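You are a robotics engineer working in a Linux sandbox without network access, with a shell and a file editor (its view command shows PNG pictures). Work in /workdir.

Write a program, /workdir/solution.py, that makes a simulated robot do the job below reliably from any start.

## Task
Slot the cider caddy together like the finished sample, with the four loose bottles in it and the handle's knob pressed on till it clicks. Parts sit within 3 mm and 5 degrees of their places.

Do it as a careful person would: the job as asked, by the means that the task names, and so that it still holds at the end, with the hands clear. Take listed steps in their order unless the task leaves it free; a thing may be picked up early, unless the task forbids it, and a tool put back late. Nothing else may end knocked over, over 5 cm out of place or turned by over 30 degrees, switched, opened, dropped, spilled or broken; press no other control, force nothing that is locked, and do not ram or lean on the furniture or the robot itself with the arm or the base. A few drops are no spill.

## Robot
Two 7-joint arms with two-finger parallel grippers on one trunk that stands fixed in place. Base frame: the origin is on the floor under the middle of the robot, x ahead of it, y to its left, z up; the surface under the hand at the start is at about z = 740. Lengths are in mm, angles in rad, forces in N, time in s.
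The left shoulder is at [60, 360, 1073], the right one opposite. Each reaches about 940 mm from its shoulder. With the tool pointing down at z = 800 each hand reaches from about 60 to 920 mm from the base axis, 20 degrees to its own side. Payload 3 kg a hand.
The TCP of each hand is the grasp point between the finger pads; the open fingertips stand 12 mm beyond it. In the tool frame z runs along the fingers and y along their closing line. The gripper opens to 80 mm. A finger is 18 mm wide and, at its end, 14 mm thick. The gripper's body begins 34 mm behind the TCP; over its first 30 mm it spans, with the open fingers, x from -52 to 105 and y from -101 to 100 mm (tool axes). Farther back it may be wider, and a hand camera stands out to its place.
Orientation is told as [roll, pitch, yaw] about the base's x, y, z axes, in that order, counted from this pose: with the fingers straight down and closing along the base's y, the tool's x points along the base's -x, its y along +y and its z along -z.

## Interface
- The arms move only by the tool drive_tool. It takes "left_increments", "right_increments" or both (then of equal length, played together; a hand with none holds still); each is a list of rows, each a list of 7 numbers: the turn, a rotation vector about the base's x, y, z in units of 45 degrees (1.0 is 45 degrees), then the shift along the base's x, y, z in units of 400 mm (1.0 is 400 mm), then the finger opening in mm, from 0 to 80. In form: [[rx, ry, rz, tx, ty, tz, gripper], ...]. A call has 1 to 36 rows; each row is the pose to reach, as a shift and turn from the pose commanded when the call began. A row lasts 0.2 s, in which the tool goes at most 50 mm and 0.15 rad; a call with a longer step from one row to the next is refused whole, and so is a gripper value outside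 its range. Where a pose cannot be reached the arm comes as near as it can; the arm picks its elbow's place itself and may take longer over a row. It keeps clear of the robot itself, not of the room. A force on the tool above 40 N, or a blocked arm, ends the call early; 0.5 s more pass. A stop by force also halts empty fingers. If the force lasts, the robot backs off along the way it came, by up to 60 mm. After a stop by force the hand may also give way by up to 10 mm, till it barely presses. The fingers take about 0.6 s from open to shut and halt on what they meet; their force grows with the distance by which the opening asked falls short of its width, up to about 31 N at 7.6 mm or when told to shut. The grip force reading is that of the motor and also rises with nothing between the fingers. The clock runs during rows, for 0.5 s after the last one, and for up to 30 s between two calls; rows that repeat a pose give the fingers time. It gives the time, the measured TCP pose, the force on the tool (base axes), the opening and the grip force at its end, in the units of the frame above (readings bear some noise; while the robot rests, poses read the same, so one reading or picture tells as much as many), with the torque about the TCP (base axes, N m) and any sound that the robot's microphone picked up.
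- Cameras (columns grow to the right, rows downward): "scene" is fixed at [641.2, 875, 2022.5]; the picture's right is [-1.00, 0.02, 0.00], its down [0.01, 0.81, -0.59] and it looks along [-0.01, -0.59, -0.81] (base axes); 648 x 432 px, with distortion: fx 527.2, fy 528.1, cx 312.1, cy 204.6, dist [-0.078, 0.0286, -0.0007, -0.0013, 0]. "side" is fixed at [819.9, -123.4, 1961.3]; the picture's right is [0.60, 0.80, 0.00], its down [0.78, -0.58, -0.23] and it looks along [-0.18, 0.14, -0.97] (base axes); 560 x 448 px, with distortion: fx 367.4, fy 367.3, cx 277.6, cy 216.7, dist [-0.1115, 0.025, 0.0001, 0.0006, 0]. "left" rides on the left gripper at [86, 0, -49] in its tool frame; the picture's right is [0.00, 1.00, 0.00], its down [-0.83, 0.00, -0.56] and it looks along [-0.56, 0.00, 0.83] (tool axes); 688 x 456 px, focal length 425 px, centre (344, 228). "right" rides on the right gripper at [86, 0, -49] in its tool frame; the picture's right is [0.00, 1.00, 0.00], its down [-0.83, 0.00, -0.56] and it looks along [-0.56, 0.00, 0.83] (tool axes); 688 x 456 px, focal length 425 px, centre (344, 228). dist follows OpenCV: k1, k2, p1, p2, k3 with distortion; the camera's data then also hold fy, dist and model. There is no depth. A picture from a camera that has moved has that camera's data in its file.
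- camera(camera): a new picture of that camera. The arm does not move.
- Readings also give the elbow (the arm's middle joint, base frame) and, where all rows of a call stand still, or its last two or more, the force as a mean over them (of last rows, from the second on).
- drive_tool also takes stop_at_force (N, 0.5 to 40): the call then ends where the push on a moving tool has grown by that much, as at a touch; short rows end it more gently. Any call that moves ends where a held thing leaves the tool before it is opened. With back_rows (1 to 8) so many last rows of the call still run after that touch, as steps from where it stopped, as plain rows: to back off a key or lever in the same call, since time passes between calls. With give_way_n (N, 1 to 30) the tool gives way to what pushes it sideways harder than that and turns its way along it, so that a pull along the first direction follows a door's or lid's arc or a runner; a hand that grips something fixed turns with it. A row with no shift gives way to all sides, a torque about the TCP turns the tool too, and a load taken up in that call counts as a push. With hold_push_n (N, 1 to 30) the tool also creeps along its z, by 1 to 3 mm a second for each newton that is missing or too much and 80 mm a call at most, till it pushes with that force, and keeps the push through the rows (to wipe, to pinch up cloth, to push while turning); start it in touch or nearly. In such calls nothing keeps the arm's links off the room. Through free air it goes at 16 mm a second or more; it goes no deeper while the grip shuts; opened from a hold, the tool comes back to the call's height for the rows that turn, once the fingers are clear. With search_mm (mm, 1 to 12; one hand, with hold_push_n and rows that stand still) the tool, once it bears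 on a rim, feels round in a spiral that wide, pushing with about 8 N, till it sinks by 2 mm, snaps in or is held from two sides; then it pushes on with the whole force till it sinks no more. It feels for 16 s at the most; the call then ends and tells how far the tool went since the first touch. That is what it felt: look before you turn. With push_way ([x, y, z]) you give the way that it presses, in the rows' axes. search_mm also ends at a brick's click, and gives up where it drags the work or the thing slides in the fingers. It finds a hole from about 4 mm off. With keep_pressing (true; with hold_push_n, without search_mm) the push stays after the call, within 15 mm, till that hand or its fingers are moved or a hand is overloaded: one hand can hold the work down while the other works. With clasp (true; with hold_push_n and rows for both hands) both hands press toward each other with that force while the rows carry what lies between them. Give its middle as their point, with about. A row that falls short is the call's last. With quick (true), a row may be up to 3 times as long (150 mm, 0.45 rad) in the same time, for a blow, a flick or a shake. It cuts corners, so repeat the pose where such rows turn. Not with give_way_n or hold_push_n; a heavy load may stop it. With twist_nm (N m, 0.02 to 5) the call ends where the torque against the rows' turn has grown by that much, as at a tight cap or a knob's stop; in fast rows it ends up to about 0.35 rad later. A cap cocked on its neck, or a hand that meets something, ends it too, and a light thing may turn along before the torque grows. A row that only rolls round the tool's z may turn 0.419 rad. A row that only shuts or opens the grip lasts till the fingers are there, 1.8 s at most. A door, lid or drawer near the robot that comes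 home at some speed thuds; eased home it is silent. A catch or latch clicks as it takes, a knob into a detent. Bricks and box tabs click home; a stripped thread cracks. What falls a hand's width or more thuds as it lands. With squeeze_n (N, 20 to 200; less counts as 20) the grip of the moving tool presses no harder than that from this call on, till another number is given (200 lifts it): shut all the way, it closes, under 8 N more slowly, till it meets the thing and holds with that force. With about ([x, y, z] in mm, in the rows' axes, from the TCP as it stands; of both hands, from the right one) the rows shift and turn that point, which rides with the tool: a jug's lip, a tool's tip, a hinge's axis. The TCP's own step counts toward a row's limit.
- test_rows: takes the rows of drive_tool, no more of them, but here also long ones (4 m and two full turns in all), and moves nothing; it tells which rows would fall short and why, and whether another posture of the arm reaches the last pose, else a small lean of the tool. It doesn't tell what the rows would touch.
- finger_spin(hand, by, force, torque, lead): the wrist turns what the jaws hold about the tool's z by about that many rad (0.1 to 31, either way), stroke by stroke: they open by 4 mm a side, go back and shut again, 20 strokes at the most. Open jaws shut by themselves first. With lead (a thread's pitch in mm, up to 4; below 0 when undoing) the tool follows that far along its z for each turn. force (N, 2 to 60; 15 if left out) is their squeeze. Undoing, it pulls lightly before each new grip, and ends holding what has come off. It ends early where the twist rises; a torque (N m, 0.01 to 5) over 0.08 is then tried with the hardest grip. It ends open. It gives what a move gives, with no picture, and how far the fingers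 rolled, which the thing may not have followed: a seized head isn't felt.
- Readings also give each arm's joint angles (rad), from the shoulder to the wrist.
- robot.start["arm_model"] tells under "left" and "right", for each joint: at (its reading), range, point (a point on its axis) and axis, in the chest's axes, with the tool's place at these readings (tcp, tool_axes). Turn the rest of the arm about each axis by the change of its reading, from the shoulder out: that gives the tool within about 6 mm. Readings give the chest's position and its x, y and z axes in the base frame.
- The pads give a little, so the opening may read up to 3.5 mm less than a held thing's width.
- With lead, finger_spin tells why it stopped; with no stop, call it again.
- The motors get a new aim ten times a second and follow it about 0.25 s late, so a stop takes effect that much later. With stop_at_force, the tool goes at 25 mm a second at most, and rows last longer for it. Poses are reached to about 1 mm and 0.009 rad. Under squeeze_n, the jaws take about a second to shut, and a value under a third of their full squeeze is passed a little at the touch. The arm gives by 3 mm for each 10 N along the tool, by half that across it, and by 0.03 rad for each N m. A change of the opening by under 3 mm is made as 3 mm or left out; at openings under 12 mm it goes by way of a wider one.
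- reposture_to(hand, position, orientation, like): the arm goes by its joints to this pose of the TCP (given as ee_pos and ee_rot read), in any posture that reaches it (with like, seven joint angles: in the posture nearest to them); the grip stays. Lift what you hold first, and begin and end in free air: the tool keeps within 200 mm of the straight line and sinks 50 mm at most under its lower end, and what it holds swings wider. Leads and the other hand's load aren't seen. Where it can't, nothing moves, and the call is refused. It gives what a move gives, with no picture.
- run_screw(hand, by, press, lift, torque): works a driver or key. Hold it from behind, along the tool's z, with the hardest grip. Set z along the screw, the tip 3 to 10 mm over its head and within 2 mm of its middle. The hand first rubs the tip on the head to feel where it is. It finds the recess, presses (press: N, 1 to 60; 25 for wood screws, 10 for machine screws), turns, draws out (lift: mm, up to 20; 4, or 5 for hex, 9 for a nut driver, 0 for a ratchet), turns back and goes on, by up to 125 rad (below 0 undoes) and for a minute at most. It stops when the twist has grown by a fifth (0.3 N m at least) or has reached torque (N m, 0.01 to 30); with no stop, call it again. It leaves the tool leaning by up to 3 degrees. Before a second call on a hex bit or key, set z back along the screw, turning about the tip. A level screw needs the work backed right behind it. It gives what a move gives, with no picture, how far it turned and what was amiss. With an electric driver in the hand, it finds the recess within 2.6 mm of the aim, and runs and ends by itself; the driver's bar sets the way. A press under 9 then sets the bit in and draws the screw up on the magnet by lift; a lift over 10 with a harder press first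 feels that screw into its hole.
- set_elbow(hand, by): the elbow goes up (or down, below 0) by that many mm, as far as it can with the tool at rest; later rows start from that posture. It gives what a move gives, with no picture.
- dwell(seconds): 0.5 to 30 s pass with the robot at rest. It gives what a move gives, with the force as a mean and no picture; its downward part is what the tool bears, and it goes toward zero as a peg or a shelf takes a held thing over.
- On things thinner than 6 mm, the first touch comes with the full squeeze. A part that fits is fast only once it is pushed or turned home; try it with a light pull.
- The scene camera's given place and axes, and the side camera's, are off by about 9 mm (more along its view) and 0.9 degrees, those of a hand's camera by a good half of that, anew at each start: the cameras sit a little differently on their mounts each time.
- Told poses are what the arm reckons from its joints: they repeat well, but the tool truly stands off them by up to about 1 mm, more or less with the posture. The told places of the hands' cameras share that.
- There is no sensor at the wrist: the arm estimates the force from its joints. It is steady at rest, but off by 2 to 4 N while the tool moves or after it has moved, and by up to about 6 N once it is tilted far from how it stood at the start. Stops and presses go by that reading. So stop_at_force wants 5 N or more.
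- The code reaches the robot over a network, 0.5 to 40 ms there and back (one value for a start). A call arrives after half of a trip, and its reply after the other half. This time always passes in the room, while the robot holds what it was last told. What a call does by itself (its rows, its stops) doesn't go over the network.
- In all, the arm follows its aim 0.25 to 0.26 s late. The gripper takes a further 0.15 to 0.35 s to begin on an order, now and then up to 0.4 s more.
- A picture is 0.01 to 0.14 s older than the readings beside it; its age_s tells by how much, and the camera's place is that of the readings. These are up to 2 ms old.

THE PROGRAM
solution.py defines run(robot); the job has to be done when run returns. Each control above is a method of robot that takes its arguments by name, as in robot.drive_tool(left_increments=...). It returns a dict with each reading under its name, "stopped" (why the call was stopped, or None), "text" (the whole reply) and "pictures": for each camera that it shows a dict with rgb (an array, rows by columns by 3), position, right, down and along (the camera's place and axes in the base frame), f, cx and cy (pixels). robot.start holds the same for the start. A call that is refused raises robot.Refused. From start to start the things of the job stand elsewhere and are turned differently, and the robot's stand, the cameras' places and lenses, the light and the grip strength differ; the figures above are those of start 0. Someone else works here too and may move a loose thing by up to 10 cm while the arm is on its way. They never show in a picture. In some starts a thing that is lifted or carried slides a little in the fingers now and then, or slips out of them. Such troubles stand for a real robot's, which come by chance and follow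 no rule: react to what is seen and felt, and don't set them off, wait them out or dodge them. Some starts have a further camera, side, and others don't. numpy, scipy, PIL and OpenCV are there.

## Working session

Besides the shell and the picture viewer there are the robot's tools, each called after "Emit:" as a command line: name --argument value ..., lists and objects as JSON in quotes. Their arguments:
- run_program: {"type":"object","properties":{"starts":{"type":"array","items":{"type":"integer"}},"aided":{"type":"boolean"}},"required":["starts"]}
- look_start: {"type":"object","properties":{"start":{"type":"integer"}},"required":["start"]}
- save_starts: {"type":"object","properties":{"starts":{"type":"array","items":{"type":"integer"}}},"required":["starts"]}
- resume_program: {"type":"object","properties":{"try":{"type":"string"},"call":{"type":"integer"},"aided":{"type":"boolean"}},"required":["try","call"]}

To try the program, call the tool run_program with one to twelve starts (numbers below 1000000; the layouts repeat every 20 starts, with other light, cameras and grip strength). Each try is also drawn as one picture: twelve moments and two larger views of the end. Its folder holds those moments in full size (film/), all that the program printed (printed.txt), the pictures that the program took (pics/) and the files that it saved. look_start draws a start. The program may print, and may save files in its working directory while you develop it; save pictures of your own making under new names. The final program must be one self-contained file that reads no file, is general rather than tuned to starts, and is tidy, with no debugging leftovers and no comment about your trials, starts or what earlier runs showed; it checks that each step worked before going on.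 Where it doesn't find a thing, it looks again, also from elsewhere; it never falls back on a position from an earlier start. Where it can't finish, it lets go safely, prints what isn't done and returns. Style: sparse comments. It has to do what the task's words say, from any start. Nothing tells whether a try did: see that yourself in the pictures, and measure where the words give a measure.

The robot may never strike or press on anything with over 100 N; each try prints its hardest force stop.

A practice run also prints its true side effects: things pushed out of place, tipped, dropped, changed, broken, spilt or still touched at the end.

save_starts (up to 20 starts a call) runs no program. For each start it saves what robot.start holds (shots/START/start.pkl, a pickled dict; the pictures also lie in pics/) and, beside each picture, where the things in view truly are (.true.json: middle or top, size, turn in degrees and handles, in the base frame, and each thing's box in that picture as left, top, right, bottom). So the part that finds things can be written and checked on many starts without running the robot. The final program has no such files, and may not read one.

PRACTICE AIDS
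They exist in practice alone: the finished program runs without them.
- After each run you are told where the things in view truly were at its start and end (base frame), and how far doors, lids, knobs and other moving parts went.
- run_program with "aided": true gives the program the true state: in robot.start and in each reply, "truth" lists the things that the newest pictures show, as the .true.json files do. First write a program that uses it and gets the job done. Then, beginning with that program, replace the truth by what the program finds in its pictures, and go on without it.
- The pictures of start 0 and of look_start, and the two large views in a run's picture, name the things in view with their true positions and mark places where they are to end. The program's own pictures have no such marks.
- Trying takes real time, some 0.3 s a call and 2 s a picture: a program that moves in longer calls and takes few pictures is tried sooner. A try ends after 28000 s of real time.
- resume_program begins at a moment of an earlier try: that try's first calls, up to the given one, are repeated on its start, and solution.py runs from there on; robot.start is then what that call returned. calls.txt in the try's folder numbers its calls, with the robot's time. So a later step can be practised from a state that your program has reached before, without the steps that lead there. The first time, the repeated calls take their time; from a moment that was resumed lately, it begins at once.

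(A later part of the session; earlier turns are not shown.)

```bash
cd /workdir; cat src/g_plan.py
```

```text
# ---------------------------------------------------------------- planning

class Grasp:
    """A pose of the tool in a part's frame, with the part's width between the pads."""

    def __init__(self, point, yaw, pitch, width, cost, shy=0.0):
        self.T, self.width, self.cost = hand_pose(point, yaw, pitch, PAD + shy), width, cost
        self.opening, self.release = min(width + 22, 80), min(width + 12, 80)


def fan(points, pitches, width, yaw=0, easy=0, cost=0.0, shy=0.0):
    return [Grasp(point, yaw, sign * pitch, width, cost + abs(pitch - easy) / 50, shy)
            for point in points for pitch in pitches for sign in ((1, -1) if pitch else (1,))]


DIVIDER_GRASPS = (fan([(21, 0, 49), (-21, 0, 49)], (0, 15, 30), 8) + fan([(42, 0, 49), (-42, 0, 49)], (0, 15, 30, 42), 8, cost=0.3)
                  + fan([(52, 0, 50), (-52, 0, 50)], (0, 20, 40, 55), 8, cost=1.2))
GRASPS = {
    FLOOR: fan([(81, 0, 21), (-81, 0, 21)], (0, 15), 44),
    END: fan([(0, 0, 194)], (0, 15, 30), 12),
    RAIL: fan([(19, 0, 44), (-19, 0, 44)], (0, 8, 20), 8) + fan([(38, 0, 42), (-38, 0, 42)], (0, 15, 30), 8, cost=1.0),
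    LOWER: DIVIDER_GRASPS,
    UPPER: DIVIDER_GRASPS,
    PEG: (fan([(0, 0, 42)], (0, 20, 40), 26, 90) + fan([(0, 6, 45), (0, -6, 45)], (38, 41, 44, 59, 63), 26, 90)
          + fan([(0, 0, 42)], (0, 20, 40), 20, cost=0.3)),
    BOTTLE: fan([(0, 0, 122)], (0, 15, 25, 35), 28),
    KNOB: fan([(0, 0, 13)], (0,), 28) + fan([(0, 0, 15)], (20, 35), 28),
    HANDLE: fan([(0, 0, 3.2)], (90,), 28, easy=90),
}
SMALL = PEG, KNOB, BOTTLE
NOTHING = ()
UP = np.array([[0, 0, 25.0]])


class Seat:
    """A place in the caddy, in the floor's frame; a part comes in by the offsets in way."""

    def __init__(self, shape, T, way, stage):
        self.shape, self.T, self.way, self.stage = shape, T, np.array(way, float), stage
        self.thing, self.anchors, self.corrections = None, [], 0


def make_seats():
    seats = []
    for shape, T in ASSEMBLED[1:]:
        x, y = np.sign(T[:2, 3])
        stage, way = {LOWER: (0, [(0, 0, 22), (0, 0, 8)]), UPPER: (1, [(0, 0, 80), (0, 0, 66)]),
                      END: (2, [(58 * x, 0, 42), (55 * x, 0, 6)]), PEG: (3, [(14 * x, 0, 42), (0, 0, 31)]),
                      RAIL: (3, [(0, 14 * y, 74), (0, 0, 56)]), BOTTLE: (4, [(0, 0, 96), (0, 0, 80)]),
                      HANDLE: (5, [(195, 0, 0), (180, 0, 0), (37, 0, 0)]), KNOB: (6, [(-40, 0, 0), (-24, 0, 0)])}[shape]
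        seats.append(Seat(shape, T, way, stage))
    for seat in seats:
        seat.anchors = [s for s in seats if s.shape is {UPPER: LOWER, RAIL: END, HANDLE: END, KNOB: HANDLE}.get(seat.shape)]
    return sorted(seats, key=lambda seat: (seat.stage, seat.shape is RAIL))


def twins(shape):
    """The turns that leave a part looking the same."""
    return [at(yaw=yaw) for yaw in range(0, 360, 15 if shape.round else 180)]


def nearest_twin(shape, T, like):
    """The same pose of a part, labelled so that it is turned as little as possible from like."""
    D = inv(T) @ like
    yaw = np.degrees(np.arctan2(D[1, 0] - D[0, 1], D[0, 0] + D[1, 1]))
    return T @ at(yaw=yaw if shape.round else 180 * round(yaw / 180))


def swing(a, b):
    """The least turn that takes the direction a to b."""
    axis = np.cross(unit(a), unit(b))
    return turn(unit(axis) * np.arctan2(norm(axis), unit(a) @ unit(b)))


def backed(T, by):
    return T @ at(z=-by)


class Plan:
    """One arm takes thing @ taken with a grasp and leaves it at goal @ put."""

    def __init__(self, cost=np.inf, thing=None, arm=None, grasp=None, taken=None, put=None):
        self.cost, self.thing, self.arm, self.grasp, self.taken, self.put = cost, thing, arm, grasp, taken, put


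class Ground:
    """Distances to the things, each taken as solid down to the table."""
    CELL, LOW, SIZE = 4.0, np.array([100, -760, TABLE]), np.array([250, 380, 56])

    def __init__(self, things):
        patches = [patch for t in things for patch in np.split(apply(t.T, t.shape.corners), t.shape.cuts)]
        height = np.full(self.SIZE[1::-1], -99, np.float32)
        for patch in sorted(patches, key=lambda patch: patch[:, 2].max()):
            cv2.fillPoly(height, [np.round((patch[:, :2] - self.LOW[:2]) / self.CELL).astype(np.int32)], patch[:, 2].max() - TABLE)
        level = np.array([cv2.distanceTransform((height < k * self.CELL).astype(np.uint8), cv2.DIST_L2, 5)
                          for k in range(self.SIZE[2])]).clip(0, 99) ** 2
        self.field = level.copy()
        for k in (1, 2, 3, 5, 7, 10):
            np.minimum(self.field[k:], level[:-k] + k * k, out=self.field[k:])

    def clearance(self, points):
        i, j, k = np.moveaxis(np.clip((points - self.LOW) / self.CELL + 0.5, 0, self.SIZE - 1).astype(int), -1, 0)
        return np.sqrt(self.field[k, j, i]) * self.CELL


def sheet(x, y, z, step=12):
    return np.stack(np.meshgrid(np.linspace(-x, x, int(2 * x / step) + 1), np.linspace(-y, y, int(2 * y / step) + 1), [z]), -1).reshape(-1, 3)


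def lane(side, pitch):
    """Points of the hand as it puts a peg in."""
    hand = apply(at(yaw=90 - 90 * side) @ hand_pose((PEG_X + 6, 0, 48), 180 * (pitch > 0), pitch, PAD), PALM.hull)
    hand = hand[hand[:, 2] < 120]
    return hand[np.unique(np.round(hand / [24, 24, 10]), axis=0, return_index=True)[1]]


# The room that the work needs about the floor: for the ends, for the hand with a peg (either way up), for the hands above.
END_ROOM = sheet(135, 88, 0, 22)
LANES = [[lane(side, pitch) for pitch in (41, -59)] for side in (1, -1)]
HEAD_ROOM = np.r_[sheet(112, 112, 115, 40), sheet(100, 172, 125, 40), sheet(330, 100, 160, 40)]
WORK = Shape("work", [block(GREY, (-150, 150), (-120, 120), (0, 200)), block(GREY, (-270, 270), (-100, 100), (0, 200))], 20)


class Planner(Bench):
    def __init__(self, robot):
        super().__init__(robot)
        self.seats, self.floor, self.site = make_seats(), None, None

    def caddy(self):
        return [self.floor] + [seat.thing for seat in self.seats if seat.thing]

    def loose(self, shape):
        return [t for t in super().loose(shape) if all(t is not seat.thing for seat in self.seats)]

    def small(self):
        return [t for shape in SMALL for t in self.loose(shape)]

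    def open_seats(self):
        stage = min((seat.stage for seat in self.seats if not seat.thing), default=None)
        return [seat for seat in self.seats if seat.stage == stage and not seat.thing]

    def goal(self, seat):
        """Where a part has to go, given how the parts that take it stand."""
        T = self.floor.T @ seat.T
        anchors = [a for a in seat.anchors if a.thing]
        if len(anchors) == 1:
            return anchors[0].thing.T @ inv(anchors[0].T) @ seat.T
        if len(anchors) == 2:
            joints = [np.r_[a.T[0, 3], seat.T[1, 3], seat.T[2, 3] + 40 * (seat.shape is RAIL)] for a in anchors]
            planned = apply(self.floor.T, joints)
            found = np.array([apply(a.thing.T @ inv(a.T), joint) for a, joint in zip(anchors, joints)])
            R = swing(planned[0] - planned[1], found[0] - found[1])
            k = slice(0, 1) if seat.shape is HANDLE else slice(0, 2)
            return pose(found[k].mean(0) + R @ (T[:3, 3] - planned[k].mean(0)), R @ T[:3, :3])
        return T

    def way(self, seat):
        return seat.way @ (self.goal(seat) @ inv(seat.T))[:3, :3].T

    def stance(self, arm, poses, things, width):
        """What it costs to have the hand at these poses, for nearness to the things and for awkward joints."""
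        q, awkward = arm.chain.solve(poses)
        if not np.isfinite(awkward).all():
            return np.inf
        room = 14.0
        for T, joints in zip(poses, q):
            room = arm.room(T, things, width, NOTHING, joints, room)
            if room < 2:
                return np.inf
        return awkward.max() + 3.5 * ramp(room, 14, 2) ** 2

    def cheapest(self, arm, grasp, T, shape, judge, limit):
        """The twin of a part at T that suits a grasp best, and its cost."""
        options = [twin for twin in twins(shape) if (T @ twin @ grasp.T)[2, 2] < 0.17]
        best = limit, None
        if options:
            tools = [T @ twin @ grasp.T for twin in options]
            bias = np.array([abs(tool[2, 1]) * 6 + abs(arm.chain.twist(tool) - arm.chain.bearing(tool)) / 300 for tool in tools])
            bounds = arm.chain.solve(tools)[1] + bias
            for k in np.argsort(bounds):
                if bounds[k] < best[0]:
                    cost = judge(tools[k]) + bias[k]
                    if cost < best[0]:
                        best = cost, options[k]
        return best

    @staticmethod
    def coming(tool):
        return [tool, backed(tool, 35), backed(tool, 75), shifted(tool, 40 * Z)]

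    @staticmethod
    def going(tool, way):
        return [tool, shifted(tool, 40 * Z)] + [shifted(tool, step * share) for step in way for share in (0.5, 1)]

    def taking(self, arm, grasp, thing, things, limit=np.inf):
        def judge(tool):
            if arm.room(tool, [thing], grasp.opening, NOTHING, limit=3) < 2:
                return np.inf
            return self.stance(arm, self.coming(tool), things, grasp.opening)
        return self.cheapest(arm, grasp, thing.T, thing.shape, judge, limit)

    def putting(self, arm, grasp, shape, goal, way, things, limit=np.inf):
        return self.cheapest(arm, grasp, goal, shape, lambda tool: self.stance(arm, self.going(tool, way), things, grasp.release), limit)

    def plan(self, thing, goal, way, ignored=(), in_hand=False, limit=9.0):
        """The best way for one arm to take a thing and put it at the goal, coming in by the offsets in way."""
        things = [t for t in self.things if t is not thing and t not in ignored]
        best = Plan(limit)
        path = [Thing(thing.shape, shifted(goal, step * share)) for step in way for share in (0, 0.5, 1)]
        if any(between(part, t, 3) < 3 for t in things if t not in self.caddy() for part in path):
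            return best
        for grasp, arm in itertools.product(sorted(GRASPS[thing.shape], key=lambda grasp: grasp.cost), self.arms):
            cost = grasp.cost + (abs(thing.p[1] - 150 * arm.sign) + abs(goal[1, 3] - 150 * arm.sign)) / 600
            if cost < best.cost:
                put_cost, put = self.putting(arm, grasp, thing.shape, goal, way, things, best.cost - cost)
                if put is not None:
                    take_cost, taken = (0, at()) if in_hand else self.taking(arm, grasp, thing, things, best.cost - cost - put_cost)
                    if taken is not None:
                        best = Plan(cost + put_cost + take_cost, thing, arm, grasp, taken, put)
        return best

    def plan_seat(self, seat, ignored=(), in_hand=False):
        """The best plan to fill a seat with one of the loose parts."""
        best, goal = Plan(9.0 + 3 * (seat.shape not in SMALL)), self.goal(seat)
        for thing in sorted(self.loose(seat.shape), key=lambda t: norm(t.p - goal[:3, 3]))[:1 if in_hand else None]:
            plan = self.plan(thing, goal, self.way(seat), ignored, in_hand, best.cost)
            best = plan if plan.arm else best
        return best

    def blockers(self, plan, goal, way):
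        """The small things that stand in a plan's way."""
        arm, grasp = plan.arm, plan.grasp
        poses = self.coming(plan.thing.T @ plan.taken @ grasp.T) + self.going(goal @ plan.put @ grasp.T, way)
        load = plan.thing.shape, inv(grasp.T)
        return [t for t in self.small() if t is not plan.thing and any(
            between(part, t, 10) < 10 for T in poses for part in arm.body(T, grasp.opening, load))]

    def inset(self, points):
        """How far points lie inside the table's edge."""
        sides = unit(np.roll(self.outline, -1, 0) - self.outline)
        inward = sides[:, ::-1] * [-1, 1]
        inward *= np.sign(np.sum((self.outline.mean(0) - self.outline) * inward, 1))[:, None]
        return (points[..., :2] @ inward.T - np.sum(self.outline * inward, 1)).min(-1)

    def crowd(self, site):
        """The small things that would be in the way of work at a site, or hard to get at beside it."""
        room = apply(site, np.concatenate([sheet(160, 135, 10), HEAD_ROOM] + [options[0] for options in LANES]))
        return [t for t in self.small() if t.distance(room).min() < 14]

    def sites(self):
        """Poses of the floor that leave room for the work, the best first; its x points to the left."""
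        fixed = [t for t in self.things if t not in self.caddy() + self.small()]
        early, late = (Ground([t for t in fixed if t in self.sample or t.shape not in gone])
                       for gone in ((LOWER, UPPER), (LOWER, UPPER, END, RAIL)))
        present = at(*self.floor.p[:2], TABLE, 90 + wrap(heading(self.floor.T) - 90, 180))
        sites = np.array([present] + [at(x, y, TABLE, yaw) for x in range(470, 721, 8) for y in range(-160, 161, 8) for yaw in range(42, 139, 8)])
        costs = []
        for part in np.array_split(sites, 40):
            def placed(points):
                return points @ part[:, :3, :3].transpose(0, 2, 1) + part[:, None, :3, 3]

            room = np.minimum(early.clearance(placed(END_ROOM)).min(1), late.clearance(placed(HEAD_ROOM)).min(1))
            edge = self.inset(placed(sheet(135, 88, 0, 170))).min(1)
            lanes = np.array([[late.clearance(placed(points)).min(1) for points in options] for options in LANES])
            costs += list(6 * ramp(room, 36, 0) ** 2 + 4 * ramp(edge, 30, 0) ** 2 + 50 * (np.minimum(room, edge) < 4)
                          + (4 * ramp(lanes, 20, 0) ** 2 + 20 * (lanes < 2) + [[0], [1]]).min(1).sum(0))
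        yaws = np.array([heading(T) for T in sites])
        costs += ((yaws - 90) / 30) ** 2 + ((sites[:, 0, 3] - 570) / 110) ** 2 + (sites[:, 1, 3] / 130) ** 2
        costs[0] -= 0.8
        for k in np.argsort(costs)[:100]:
            costs[k] += 0.4 * (len(self.crowd(sites[k])) - 7)
        for _ in range(6):
            k = np.argmin(costs)
            note("site cost", costs[k])
            yield sites[k]
            costs += 5 * ramp(norm(sites[:, :2, 3] - sites[k, :2, 3], axis=1) + 2 * np.abs(yaws - yaws[k]), 60, 15)

    def rehearse(self, site):
        """Plans the whole build at a site; returns the cost of its hardest step."""
        before, costs = {t: t.T for t in self.things}, [0.0]
        if not self.stands_at(site):
            costs.append(self.plan(self.floor, site, UP, self.small(), limit=20).cost)
        self.floor.T = site
        while self.open_seats() and max(costs) < 20:
            for seat in self.open_seats():
                plan = self.plan_seat(seat, self.small(), seat.shape in SMALL)
                if plan.arm:
                    plan.thing.T, seat.thing = self.goal(seat), plan.thing
                    costs.append(plan.cost)
                    break
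            else:
                costs.append(30 - len(costs) / 2)
                note("stuck at", seat.shape.name)
        for seat in self.seats:
            seat.thing = None
        for thing, T in before.items():
            thing.T = T
        note("rehearsal", site[:3, 3], heading(site), np.array(costs))
        return max(costs)

    def stands_at(self, site):
        return np.all(np.array(gap(nearest_twin(FLOOR, self.floor.T, site), site)) < (5, 2.5))

    def choose_site(self):
        tried = []
        for site in self.sites():
            tried.append((self.rehearse(site) + 0.6 * len(tried), site))
            if min(cost for cost, _ in tried) < 6.5 + 0.6 * len(tried):
                break
        return min(tried, key=lambda entry: entry[0])[1]

    def spots(self, thing, keep_clear, onward=None):
        """Free poses on the table, the best first; with onward (a plan), ones from which its hand can take the thing."""
        ground = Ground([t for t in self.things if t is not thing] + keep_clear)
        grid = np.stack(np.meshgrid(np.arange(420, 860, 12), np.arange(-560, 561, 12), [TABLE]), -1).reshape(-1, 3)
        room = np.minimum(ground.clearance(grid), self.inset(grid) + 10) - norm(thing.shape.hull[:, :2], axis=1).max()
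        grid, room = grid[room > 22], room[room > 22]
        cost = 3 * ramp(room, 100, 22) ** 2 + norm(grid - thing.p, axis=1) / 300
        cost += 2 * ramp(np.minimum(*(norm(grid - arm.chain.shoulder, axis=1) for arm in self.arms)), 700, 900)
        options = [(cost, heading(thing.T))]
        if onward:
            options = []
            for yaw in range(0, 360, 20):
                tool = at(yaw=yaw) @ onward.grasp.T
                hand = np.concatenate([apply(backed(tool, by), PALM.hull[::8]) for by in (0, 50)])
                wrists = grid + apply(tool, -207 * Z) - onward.arm.chain.shoulder
                twist = wrap(yaw_of(tool) - np.degrees(np.arctan2(wrists[:, 1], wrists[:, 0])) + 45 * onward.arm.sign)
                clear = ground.clearance(grid[:, None] + hand[hand[:, 2] < 215]).min(1)
                options.append((cost + 6 * ramp(clear, 30, 0) ** 2 + 4 * ramp(np.abs(twist), 90, 160)
                                + 4 * ramp(norm(wrists, axis=1), 620, 780) + 4 * ramp(norm(wrists, axis=1), 400, 280), yaw))
        costs = np.array([cost for cost, _ in options])
        for _ in range(24):
            k, j = np.unravel_index(np.argmin(costs), costs.shape)
            yield at(*grid[j], options[k][1])
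            costs += 3 * ramp(norm(grid - grid[j], axis=1), 70, 20)
```

```bash
cd /workdir; cat src/h_job.py
```

```text
# ---------------------------------------------------------------- handling

ON_TABLE = spread(8, 0.6, 0.5, 5)
IN_HAND = np.r_[5, 0.5, 5, rad([0.9, 5, 0.7])]
PLAY = {END: np.r_[0.6, 0.6, 0.3, rad([1.2, 0.2, 0.5])], HANDLE: spread(0.6, 0.3, 2.5), KNOB: spread(0.8, 0.5, 2.5), FLOOR: FIXED}
NEAR, FAR = (8, 5, 3, 2), (30, 20, 12, 7, 4, 2)


def laid(shape, T, height=0.0):
    return shifted(T, Z * (height - apply(T, shape.points)[:, 2].min()))


def lies(shape):
    """The ways in which a part may come to rest, the likeliest first."""
    flat = spin(X, 90)
    turns = {FLOOR: [at()], HANDLE: [spin(X, 92)], BOTTLE: [at(), flat], KNOB: [at(), flat, spin(X, 180)],
             PEG: [at(), flat, spin(Y, 90), spin(X, 180)]}.get(shape, [at(), flat])
    return [laid(shape, shifted(T, -apply(T, shape.middle))) for T in turns]


def shows(quality, thing):
    return merit(quality, [thing]) > (0.33 if thing.shape is BOTTLE else 0.48)


class Handler(Planner):
    def park(self, *arms):
        for arm in arms:
            try:
                arm.park()
            except NoWay:
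                arm.other.park()
                arm.park()

    def spot_check(self, thing, views):
        """Refits a resting thing; it is lost if it does not show there."""
        before = thing.T
        for reaches in (NEAR, FAR):
            quality = fit({thing: spread(0.3, 0.4)}, views, self.things, reaches, [([thing], pose(thing.middle), ON_TABLE)])
            note("spot", thing.name, quality[thing], step_between(before, thing.T))
            if shows(quality, thing):
                return gap(before, nearest_twin(thing.shape, thing.T, before))
            thing.T = before
        raise Lost(thing)

    def take_hold(self, plan):
        """Looks at the thing from above, goes down and shuts the fingers on it."""
        arm, thing, grasp = plan.arm, plan.thing, plan.grasp
        self.park(arm.other)
        thing.T = thing.T @ plan.taken
        arm.travel(backed(thing.T @ grasp.T, 75), grasp.opening)
        for back in (75, 40):
            if back < 75:
                arm.move(backed(thing.T @ grasp.T, back), speed=16)
            before = thing.T
            shift, degrees = self.spot_check(thing, [arm.snap()])
            thing.T = nearest_twin(thing.shape, thing.T, before)
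            if shift > 10 or degrees > 12:
                raise Trouble(f"the {thing.name} had moved")
        tool = thing.T @ grasp.T
        arm.settle(backed(tool, 24))
        if arm.feel((tool - arm.T)[:3, 3], 7):
            raise Lost(thing)
        arm.grip(0)
        note("grip", thing.name, arm.width, step_between(tool, arm.T))
        if not -4.5 < arm.width - grasp.width < 1.5:
            arm.grip(grasp.opening)
            raise Lost(thing)
        pad = inv(arm.T) @ tool @ at(z=PAD)
        squared = pose(pad[:3, 3] * [1, 0, 1], swing(pad[:3, 1], Y) @ pad[:3, :3])
        arm.take(thing, squared @ at(z=-PAD) @ inv(grasp.T), grasp)

    def pick(self, plan):
        self.take_hold(plan)
        plan.arm.move(shifted(plan.arm.T, 40 * Z), speed=10)

    def watch(self, arm, views, extra=None, caddy=True):
        """Refits the caddy and what the arm holds, trusting this arm's own camera for where they are."""
        members = self.caddy() if caddy else []
        level = at(*self.floor.p[:2], TABLE, heading(self.floor.T)) @ inv(self.floor.T)
        for thing in members:
            thing.T = level @ thing.T
        free = {t: PLAY.get(t.shape, spread(0.8, 0.5, 0.3)) for t in members if t.shape is not BOTTLE}
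        frame = list(free)
        free.update(extra or {})
        slack = {v: spread(0.25, 0.04) if v.mount is arm.mount else spread(1.2, 0.2) for v in views}
        groups = [(members, self.floor.T, spread(5, 0.15, 0.6, 2))]
        if arm.held:
            free[arm.held] = FIXED
            groups.append(([arm.held], arm.T @ at(z=PAD), IN_HAND))
        before = {t: t.T for t in [*members, *free]}
        for reaches, swung in [(NEAR, 0), (FAR, 0)] + [(FAR, a) for a in (15, -15, 35, -35) if arm.held]:
            if arm.held:
                arm.held.T = arm.T @ at(z=PAD) @ spin(Y, swung) @ at(z=-PAD) @ arm.hold
            quality = fit(free, views, self.things, reaches, groups, slack=slack)
            note("watch", "%.2f" % merit(quality, frame), *[f"{t.name} {quality[t][0]:.2f}/{quality[t][1]} {np.round(step_between(before[t], t.T) * [1, 1, 1, 57, 57, 57], 1)}" for t in [*members[:1], arm.held, *(extra or ())] if t])
            found = not members or merit(quality, frame) > 0.5
            if found and (not arm.held or shows(quality, arm.held)):
                if arm.held:
                    arm.hold = inv(arm.T) @ arm.held.T
                return quality
            for thing, T in before.items():
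                thing.T = T
        raise Trouble(f"the {arm.held.name} does not show in the hand") if found else Lost(self.floor)

    def let_go(self, arm):
        arm.release()
        arm.move(shifted(arm.T, 40 * Z), speed=8)

    def send_watcher(self, arm, goal, tools):
        """Brings the other hand's camera to where it sees the held part and its goal, clear of these poses of the hand."""
        focus = [arm.held, Thing(arm.held.shape, goal)]
        try:
            self.approach(arm.other, focus, 190 + 0.8 * arm.held.shape.radius, facing=arm.T[:3, 1],
                          keep_off=list(zip(tools, arm.chain.solve(tools)[0])))
        except NoWay:
            note("no watcher")

    def set_down(self, arm, goal):
        """Stands what the arm holds on the table."""
        thing = arm.held
        arm.travel(shifted(goal @ inv(arm.hold), 25 * Z))
        self.send_watcher(arm, goal, self.going(goal @ inv(arm.hold), UP))
        self.watch(arm, [arm.snap(), arm.other.snap()], caddy=False)
        arm.settle(shifted(goal @ inv(arm.hold), 8 * Z))
        if not arm.feel(-16 * Z, 6, 1.5):
            note("no touch")
        self.let_go(arm)
        thing.T = shifted(goal, (thing.p - goal[:3, 3]) * [1, 1, 0])
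        self.spot_check(thing, [arm.snap(), arm.other.snap()])

    def shift(self, thing, onward=None):
        """Moves a thing out of the way of the work or, with onward (a plan), to where that plan's hand can take it."""
        others = [t for t in self.things if t is not thing]
        for spot in self.spots(thing, [] if onward else [Thing(WORK, self.site)], onward):
            if onward and self.taking(onward.arm, onward.grasp, Thing(thing.shape, spot), others)[0] + onward.cost > 8.5:
                continue
            plan = self.plan(thing, spot, UP, limit=12)
            if plan.arm:
                note("shift", thing.name, spot[:3, 3], heading(spot), plan.arm.side, plan.cost)
                self.pick(plan)
                self.set_down(plan.arm, spot @ plan.put)
                return True
        return False

    def look_about(self, point):
        """Pictures from several sides of the table round a point."""
        patch = [Thing(PATCH, at(*point[:2], TABLE + 15))]
        views = []
        for arm in sorted(self.arms, key=lambda arm: -arm.sign * point[1]):
            self.park(arm.other)
            for _ in range(3 - len(views)):
                try:
                    views.append(self.glance(arm, patch, 370, unlike=views))
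                except NoWay:
                    break
            if len(views) == 3:
                break
        return views

    def relocate(self, thing):
        """Finds a thing again that was moved or has fallen; the floor is sought with all that stands on it."""
        members = self.caddy() if thing is self.floor else [thing]
        if len(members) > 1:
            templates = [Template([(t.shape, inv(thing.T) @ t.T) for t in members], 360, 20)]
        else:
            templates = [Template([(thing.shape, T)], 360, play=spread(1, 2)) for T in lies(thing.shape)]
        centre = thing.middle
        views = self.look_about(centre)
        for area in ([(c - 190, c + 190) for c in centre[:2]], ROOM):
            if area is ROOM:
                views += self.tour(STOPS)
            share, found = self.best_match(templates, views, area, 5, members)
            note("relocate", thing.name, share, found and found[0].T)
            if share > (0.33 if thing.shape is BOTTLE else 0.48):
                for member, match in zip(members, found):
                    member.T = match.T
                return
        raise Stuck(f"the {thing.name} cannot be found")


PATCH = Shape("patch", [block(GREY, (-90, 90), (-90, 90), (0, 20))], 20)


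# ---------------------------------------------------------------- the job

class Stuck(Exception):
    """The job cannot go on."""


ASIDE = [(0, 0), (0, 0), (0.8, 0), (-0.8, 0), (0, 1), (0, -1), (1.6, 0), (-1.6, 0)]


class Job(Handler):
    def error(self, seat):
        """How far a part is from its place in the caddy: mm and degrees."""
        place = self.floor.T @ seat.T
        T = nearest_twin(seat.shape, seat.thing.T, place)
        return norm(apply(T, seat.shape.middle) - apply(place, seat.shape.middle)), gap(T, place)[1]

    def short(self, seat, thing, step=0 * Z):
        """How far a part still has to go in to get to this offset from its place."""
        return (thing.p - self.goal(seat)[:3, 3] - step) @ unit(self.way(seat)[-1] * [1, 1, seat.shape is not END])

    def sits(self, seat):
        shift, degrees = self.error(seat)
        pegged = any(s.thing for s in self.seats if s.shape is PEG)
        return shift < 2.2 and degrees < 2.5 and (seat.shape is not END or pegged or self.short(seat, seat.thing) < 1.0)

    def lay_floor(self):
        """Clears a site for the work and puts the floor there."""
        for thing in self.crowd(self.site):
            if self.shift(thing):
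                return
        plan = self.plan(self.floor, self.site, UP, limit=20)
        if not self.stands_at(self.site):
            if not plan.arm:
                raise Stuck("no way to move the caddy's floor")
            self.pick(plan)
            return self.set_down(plan.arm, self.site @ plan.put)
        self.floor.T = nearest_twin(FLOOR, self.floor.T, self.site)
        self.laid = True

    def tool_for(self, arm, seat, twin, step):
        return shifted(self.goal(seat) @ twin, step) @ inv(arm.hold)

    def look(self, arm):
        self.watch(arm, [arm.snap(), arm.other.snap()])

    def line_up(self, arm, seat, twin, step):
        """Brings the held part to an offset from its place, by what both cameras have just shown."""
        for _ in range(3):
            tool = self.tool_for(arm, seat, twin, step)
            shift, degrees = gap(arm.held.T, tool @ arm.hold)
            arm.settle(tool)
            if shift < 2 and degrees < 1:
                return
            self.look(arm)

    def push_home(self, arm, seat, twin, aside=0 * Z):
        """Takes the held part the last of its way; returns whether it got there."""
        if seat.shape is KNOB:
            return self.press(arm, seat, twin)
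        inward = -unit(self.way(seat)[-1] * [1, 1, seat.shape is not END])
        if seat.shape is END and arm.held.p[2] > TABLE + 3:
            arm.feel(-11 * Z, 6, 1.0)
            note("touch", arm.held.p, arm.force)
            arm.settle(shifted(arm.T, 0.2 * Z))
        extra, within = {END: (2.5, 0.9), HANDLE: (0.0, 1.5)}.get(seat.shape, (1.0, 2.0))
        for _ in range(2):
            home = (self.tool_for(arm, seat, twin, aside) - arm.T)[:3, 3] * [1, 1, seat.shape is not END]
            stopped = arm.feel(home + extra * inward, 7, 2.5)
            self.look(arm)
            short = self.short(seat, arm.held)
            note("pushed", stopped, arm.force, short)
            if short < within or short > 6:
                break
        return short < within

    def insert(self, arm, seat, twin):
        """Takes the held part in from its first station; where it catches, draws it back and tries a little aside."""
        station, asides = 0, list(ASIDE)
        self.look(arm)
        while asides:
            aside = self.floor.T[:3, :3] @ np.roll([*asides[0], 0], int(seat.shape in (END, HANDLE, KNOB)))
            self.line_up(arm, seat, twin, self.way(seat)[station] + aside)
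            if station == len(seat.way) - 1:
                if self.push_home(arm, seat, twin, aside):
                    return
            else:
                step = self.way(seat)[station + 1]
                arm.feel((self.tool_for(arm, seat, twin, step + aside) - arm.T)[:3, 3], 7)
                self.look(arm)
                if self.short(seat, arm.held, step) < 4:
                    station += 1
                    continue
            note("caught", station)
            asides.pop(0)
            arm.move(shifted(arm.T, -self.short(seat, arm.held, self.way(seat)[station]) * unit(self.way(seat)[-1] * [1, 1, seat.shape is not END])), speed=5)
            self.look(arm)
        for step in self.way(seat)[station::-1]:
            arm.move(self.tool_for(arm, seat, twin, step), speed=6)
        raise Trouble(f"the {seat.shape.name} does not go in")

    def back_up(self, arm, handle, keep_off):
        """Sets the shut fingers against the handle's head."""
        out = -handle.T[:3, 2]
        tools = [hand_pose(handle.p + 10.3 * out, heading(self.floor.T) + yaw, 0, PAD) for yaw in (0, 180)]
        q, awkward = arm.chain.solve(tools)
        cost = awkward + [5 * ramp(arm.apart(T, joints, 0, their=keep_off), 50, 10) for T, joints in zip(tools, q)]
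        tool = tools[np.argmin(cost)]
        arm.travel(shifted(tool, 14 * out + 45 * Z), 0)
        arm.move(shifted(tool, 14 * out), speed=10)
        self.watch(arm, [arm.snap()])
        arm.settle(shifted(tool, out * ((handle.p - tool[:3, 3]) @ out + 14)))
        arm.move(shifted(arm.aim, out * ((handle.p - arm.T[:3, 3]) @ out + 10.3)), speed=2)

    def press(self, arm, seat, twin):
        """Presses the knob on with the other hand behind the handle; returns whether it clicked."""
        other, handle, tool = arm.other, seat.anchors[0].thing, self.tool_for(arm, seat, twin, 0 * Z)
        inward = -handle.T[:3, 2]
        self.back_up(other, handle, (tool, arm.chain.solve([tool])[0][0]))
        stand, idle = other.T[:3, 3], (other.force - arm.force) @ inward / 2
        clicked = "click" in arm.drive(arm.paced([shifted(tool, -8 * inward)], 2), stop_at_force=8)["text"]
        for _ in range(45):
            push, yielded = (other.force - arm.force) @ inward / 2 - idle, (other.T[:3, 3] - stand) @ inward
            note("press", round(push, 1), round(yielded, 1), round(self.short(seat, arm.held), 1), arm.force, other.force, arm.width)
            if clicked or push > 31 or self.short(seat, arm.held) < -9:
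                break
            reply = arm.drive_both(shifted(arm.aim, (1.0 if yielded < 1.5 else 0.4) * inward), shifted(other.aim, -np.clip(0.3 + 0.5 * yielded, 0, 1) * inward))
            clicked = "click" in reply["text"]
            if clicked: note(reply["text"][-200:])
        arm.drive_both(arm.T, shifted(other.T, 0.5 * inward))
        other.move(shifted(other.T, 12 * inward), speed=4)
        other.move(shifted(other.T, 45 * Z), speed=12)
        self.clicked = clicked
        self.send_watcher(arm, self.goal(seat), self.going(tool, self.way(seat)))
        return clicked

    def leave(self, arm, seat):
        """Lets go of a part in its place and measures how it sits."""
        thing = arm.held
        self.let_go(arm)
        seat.thing = thing
        thing.T = nearest_twin(seat.shape, thing.T, self.goal(seat))
        quality = self.watch(arm, [arm.snap(), arm.other.snap()], {thing: spread(3, 2, 2)})
        if not shows(quality, thing):
            seat.thing = None
            raise Lost(thing)
        note("placed", thing.name, self.error(seat), step_between(self.floor.T @ seat.T, thing.T) * [1, 1, 1, 57, 57, 57])

    def fill(self, seat, plan):
        arm = plan.arm
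        note("fill", plan.thing.name, arm.side, round(plan.cost, 1), plan.grasp.T[:3, 3], plan.grasp.T[:3, 2])
        self.pick(plan)
        arm.travel(self.tool_for(arm, seat, plan.put, self.way(seat)[0]))
        self.send_watcher(arm, self.goal(seat), self.going(self.tool_for(arm, seat, plan.put, 0 * Z), self.way(seat)))
        self.insert(arm, seat, plan.put)
        self.leave(arm, seat)

    def correct(self, seat):
        """Takes hold of a part that sits askew and eases it into place."""
        seat.corrections += 1
        plan = self.plan(seat.thing, self.goal(seat), [], limit=14)
        note("correct", seat.thing.name, self.error(seat), plan.cost)
        if not plan.arm:
            return
        arm, twin = plan.arm, inv(self.goal(seat)) @ nearest_twin(seat.shape, self.goal(seat), seat.thing.T @ plan.taken)
        self.take_hold(plan)
        thing, seat.thing = seat.thing, None
        try:
            self.send_watcher(arm, self.goal(seat), self.going(arm.T, []))
            self.look(arm)
            arm.settle(self.tool_for(arm, seat, twin, 1.5 * Z * (seat.shape is BOTTLE)))
            self.push_home(arm, seat, twin)
            self.leave(arm, seat)
        finally:
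            if arm.held:
                self.let_go(arm)
                seat.thing = thing

    def inspect(self):
        """Measures every part of the caddy from four sides."""
        views = []
        for arm in self.arms:
            self.park(arm.other)
            for _ in range(2):
                try:
                    views.append(self.glance(arm, self.caddy(), 300, unlike=views))
                except NoWay:
                    break
        self.watch(self.right, views, {t: spread(3, 1, 1) if t.shape is BOTTLE else 2 * PLAY.get(t.shape, spread(0.8, 0.5, 0.3)) for t in self.caddy()})
        self.inspected = len(self.caddy())
        note("inspect", *[f"{s.shape.name} {self.error(s)[0]:.1f}/{self.error(s)[1]:.1f}" for s in self.seats if s.thing])

    def prepare(self, seat):
        """Makes room for the next part or brings it within better reach; returns whether anything was done."""
        small = self.small()
        for in_hand in (False, True):
            plan = self.plan_seat(seat, small, in_hand)
            if plan.arm:
                if any(self.shift(t) for t in self.blockers(plan, self.goal(seat), self.way(seat))):
                    return True
                if in_hand and seat.shape in SMALL:
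                    return any(self.shift(t, plan) for t in self.loose(seat.shape))
        return False

    def advance(self):
        """Does the next step; returns False when none is left."""
        if not self.laid:
            self.lay_floor()
            return True
        seats = self.open_seats()
        if (not seats or seats[0].shape is HANDLE) and self.inspected != len(self.caddy()):
            self.inspect()
        for seat in self.seats:
            if seat.thing and seat.corrections < 2 and not self.sits(seat):
                self.correct(seat)
                self.inspected = 0
                return True
        for seat in seats:
            plan = self.plan_seat(seat)
            if plan.arm:
                self.fill(seat, plan)
                return True
        if seats and not any(self.prepare(seat) for seat in seats):
            raise Stuck(f"no way to bring the {seats[0].shape.name} to its place")
        return bool(seats)

    def free_hands(self):
        """Puts down what the hands hold and lifts them clear."""
        for arm in self.arms:
            if arm.held:
                thing = arm.held
                things = arm.obstacles()
                for spot in self.spots(thing, [Thing(WORK, self.site)]):
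                    goal = spot @ lies(thing.shape)[0]
                    twin = self.putting(arm, arm.grasp, thing.shape, goal, UP, things)[1]
                    if twin is not None:
                        self.set_down(arm, goal @ twin)
                        break
                else:
                    raise Stuck(f"no place to put the {thing.name} down")
            elif arm.T[2, 3] < TABLE + 240:
                arm.feel(50 * Z, 10, 5)

    def build(self):
        self.floor = self.loose(FLOOR)[0]
        self.site = self.choose_site()
        self.laid, self.inspected, self.clicked = False, 0, False
        missing, troubled = [], False
        for _ in range(70):
            try:
                if troubled:
                    self.free_hands()
                    while missing:
                        self.relocate(missing[-1])
                        missing.pop()
                    troubled = False
                if not self.advance():
                    return
            except Trouble as trouble:
                print(trouble)
                note("TROUBLE", trouble)
                troubled = True
                if isinstance(trouble, Lost) and trouble.thing not in missing:
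                    missing.append(trouble.thing)
                self.setbacks += 1
                if self.setbacks > 12:
                    break
        raise Stuck("too many setbacks")

    setbacks = 0
```

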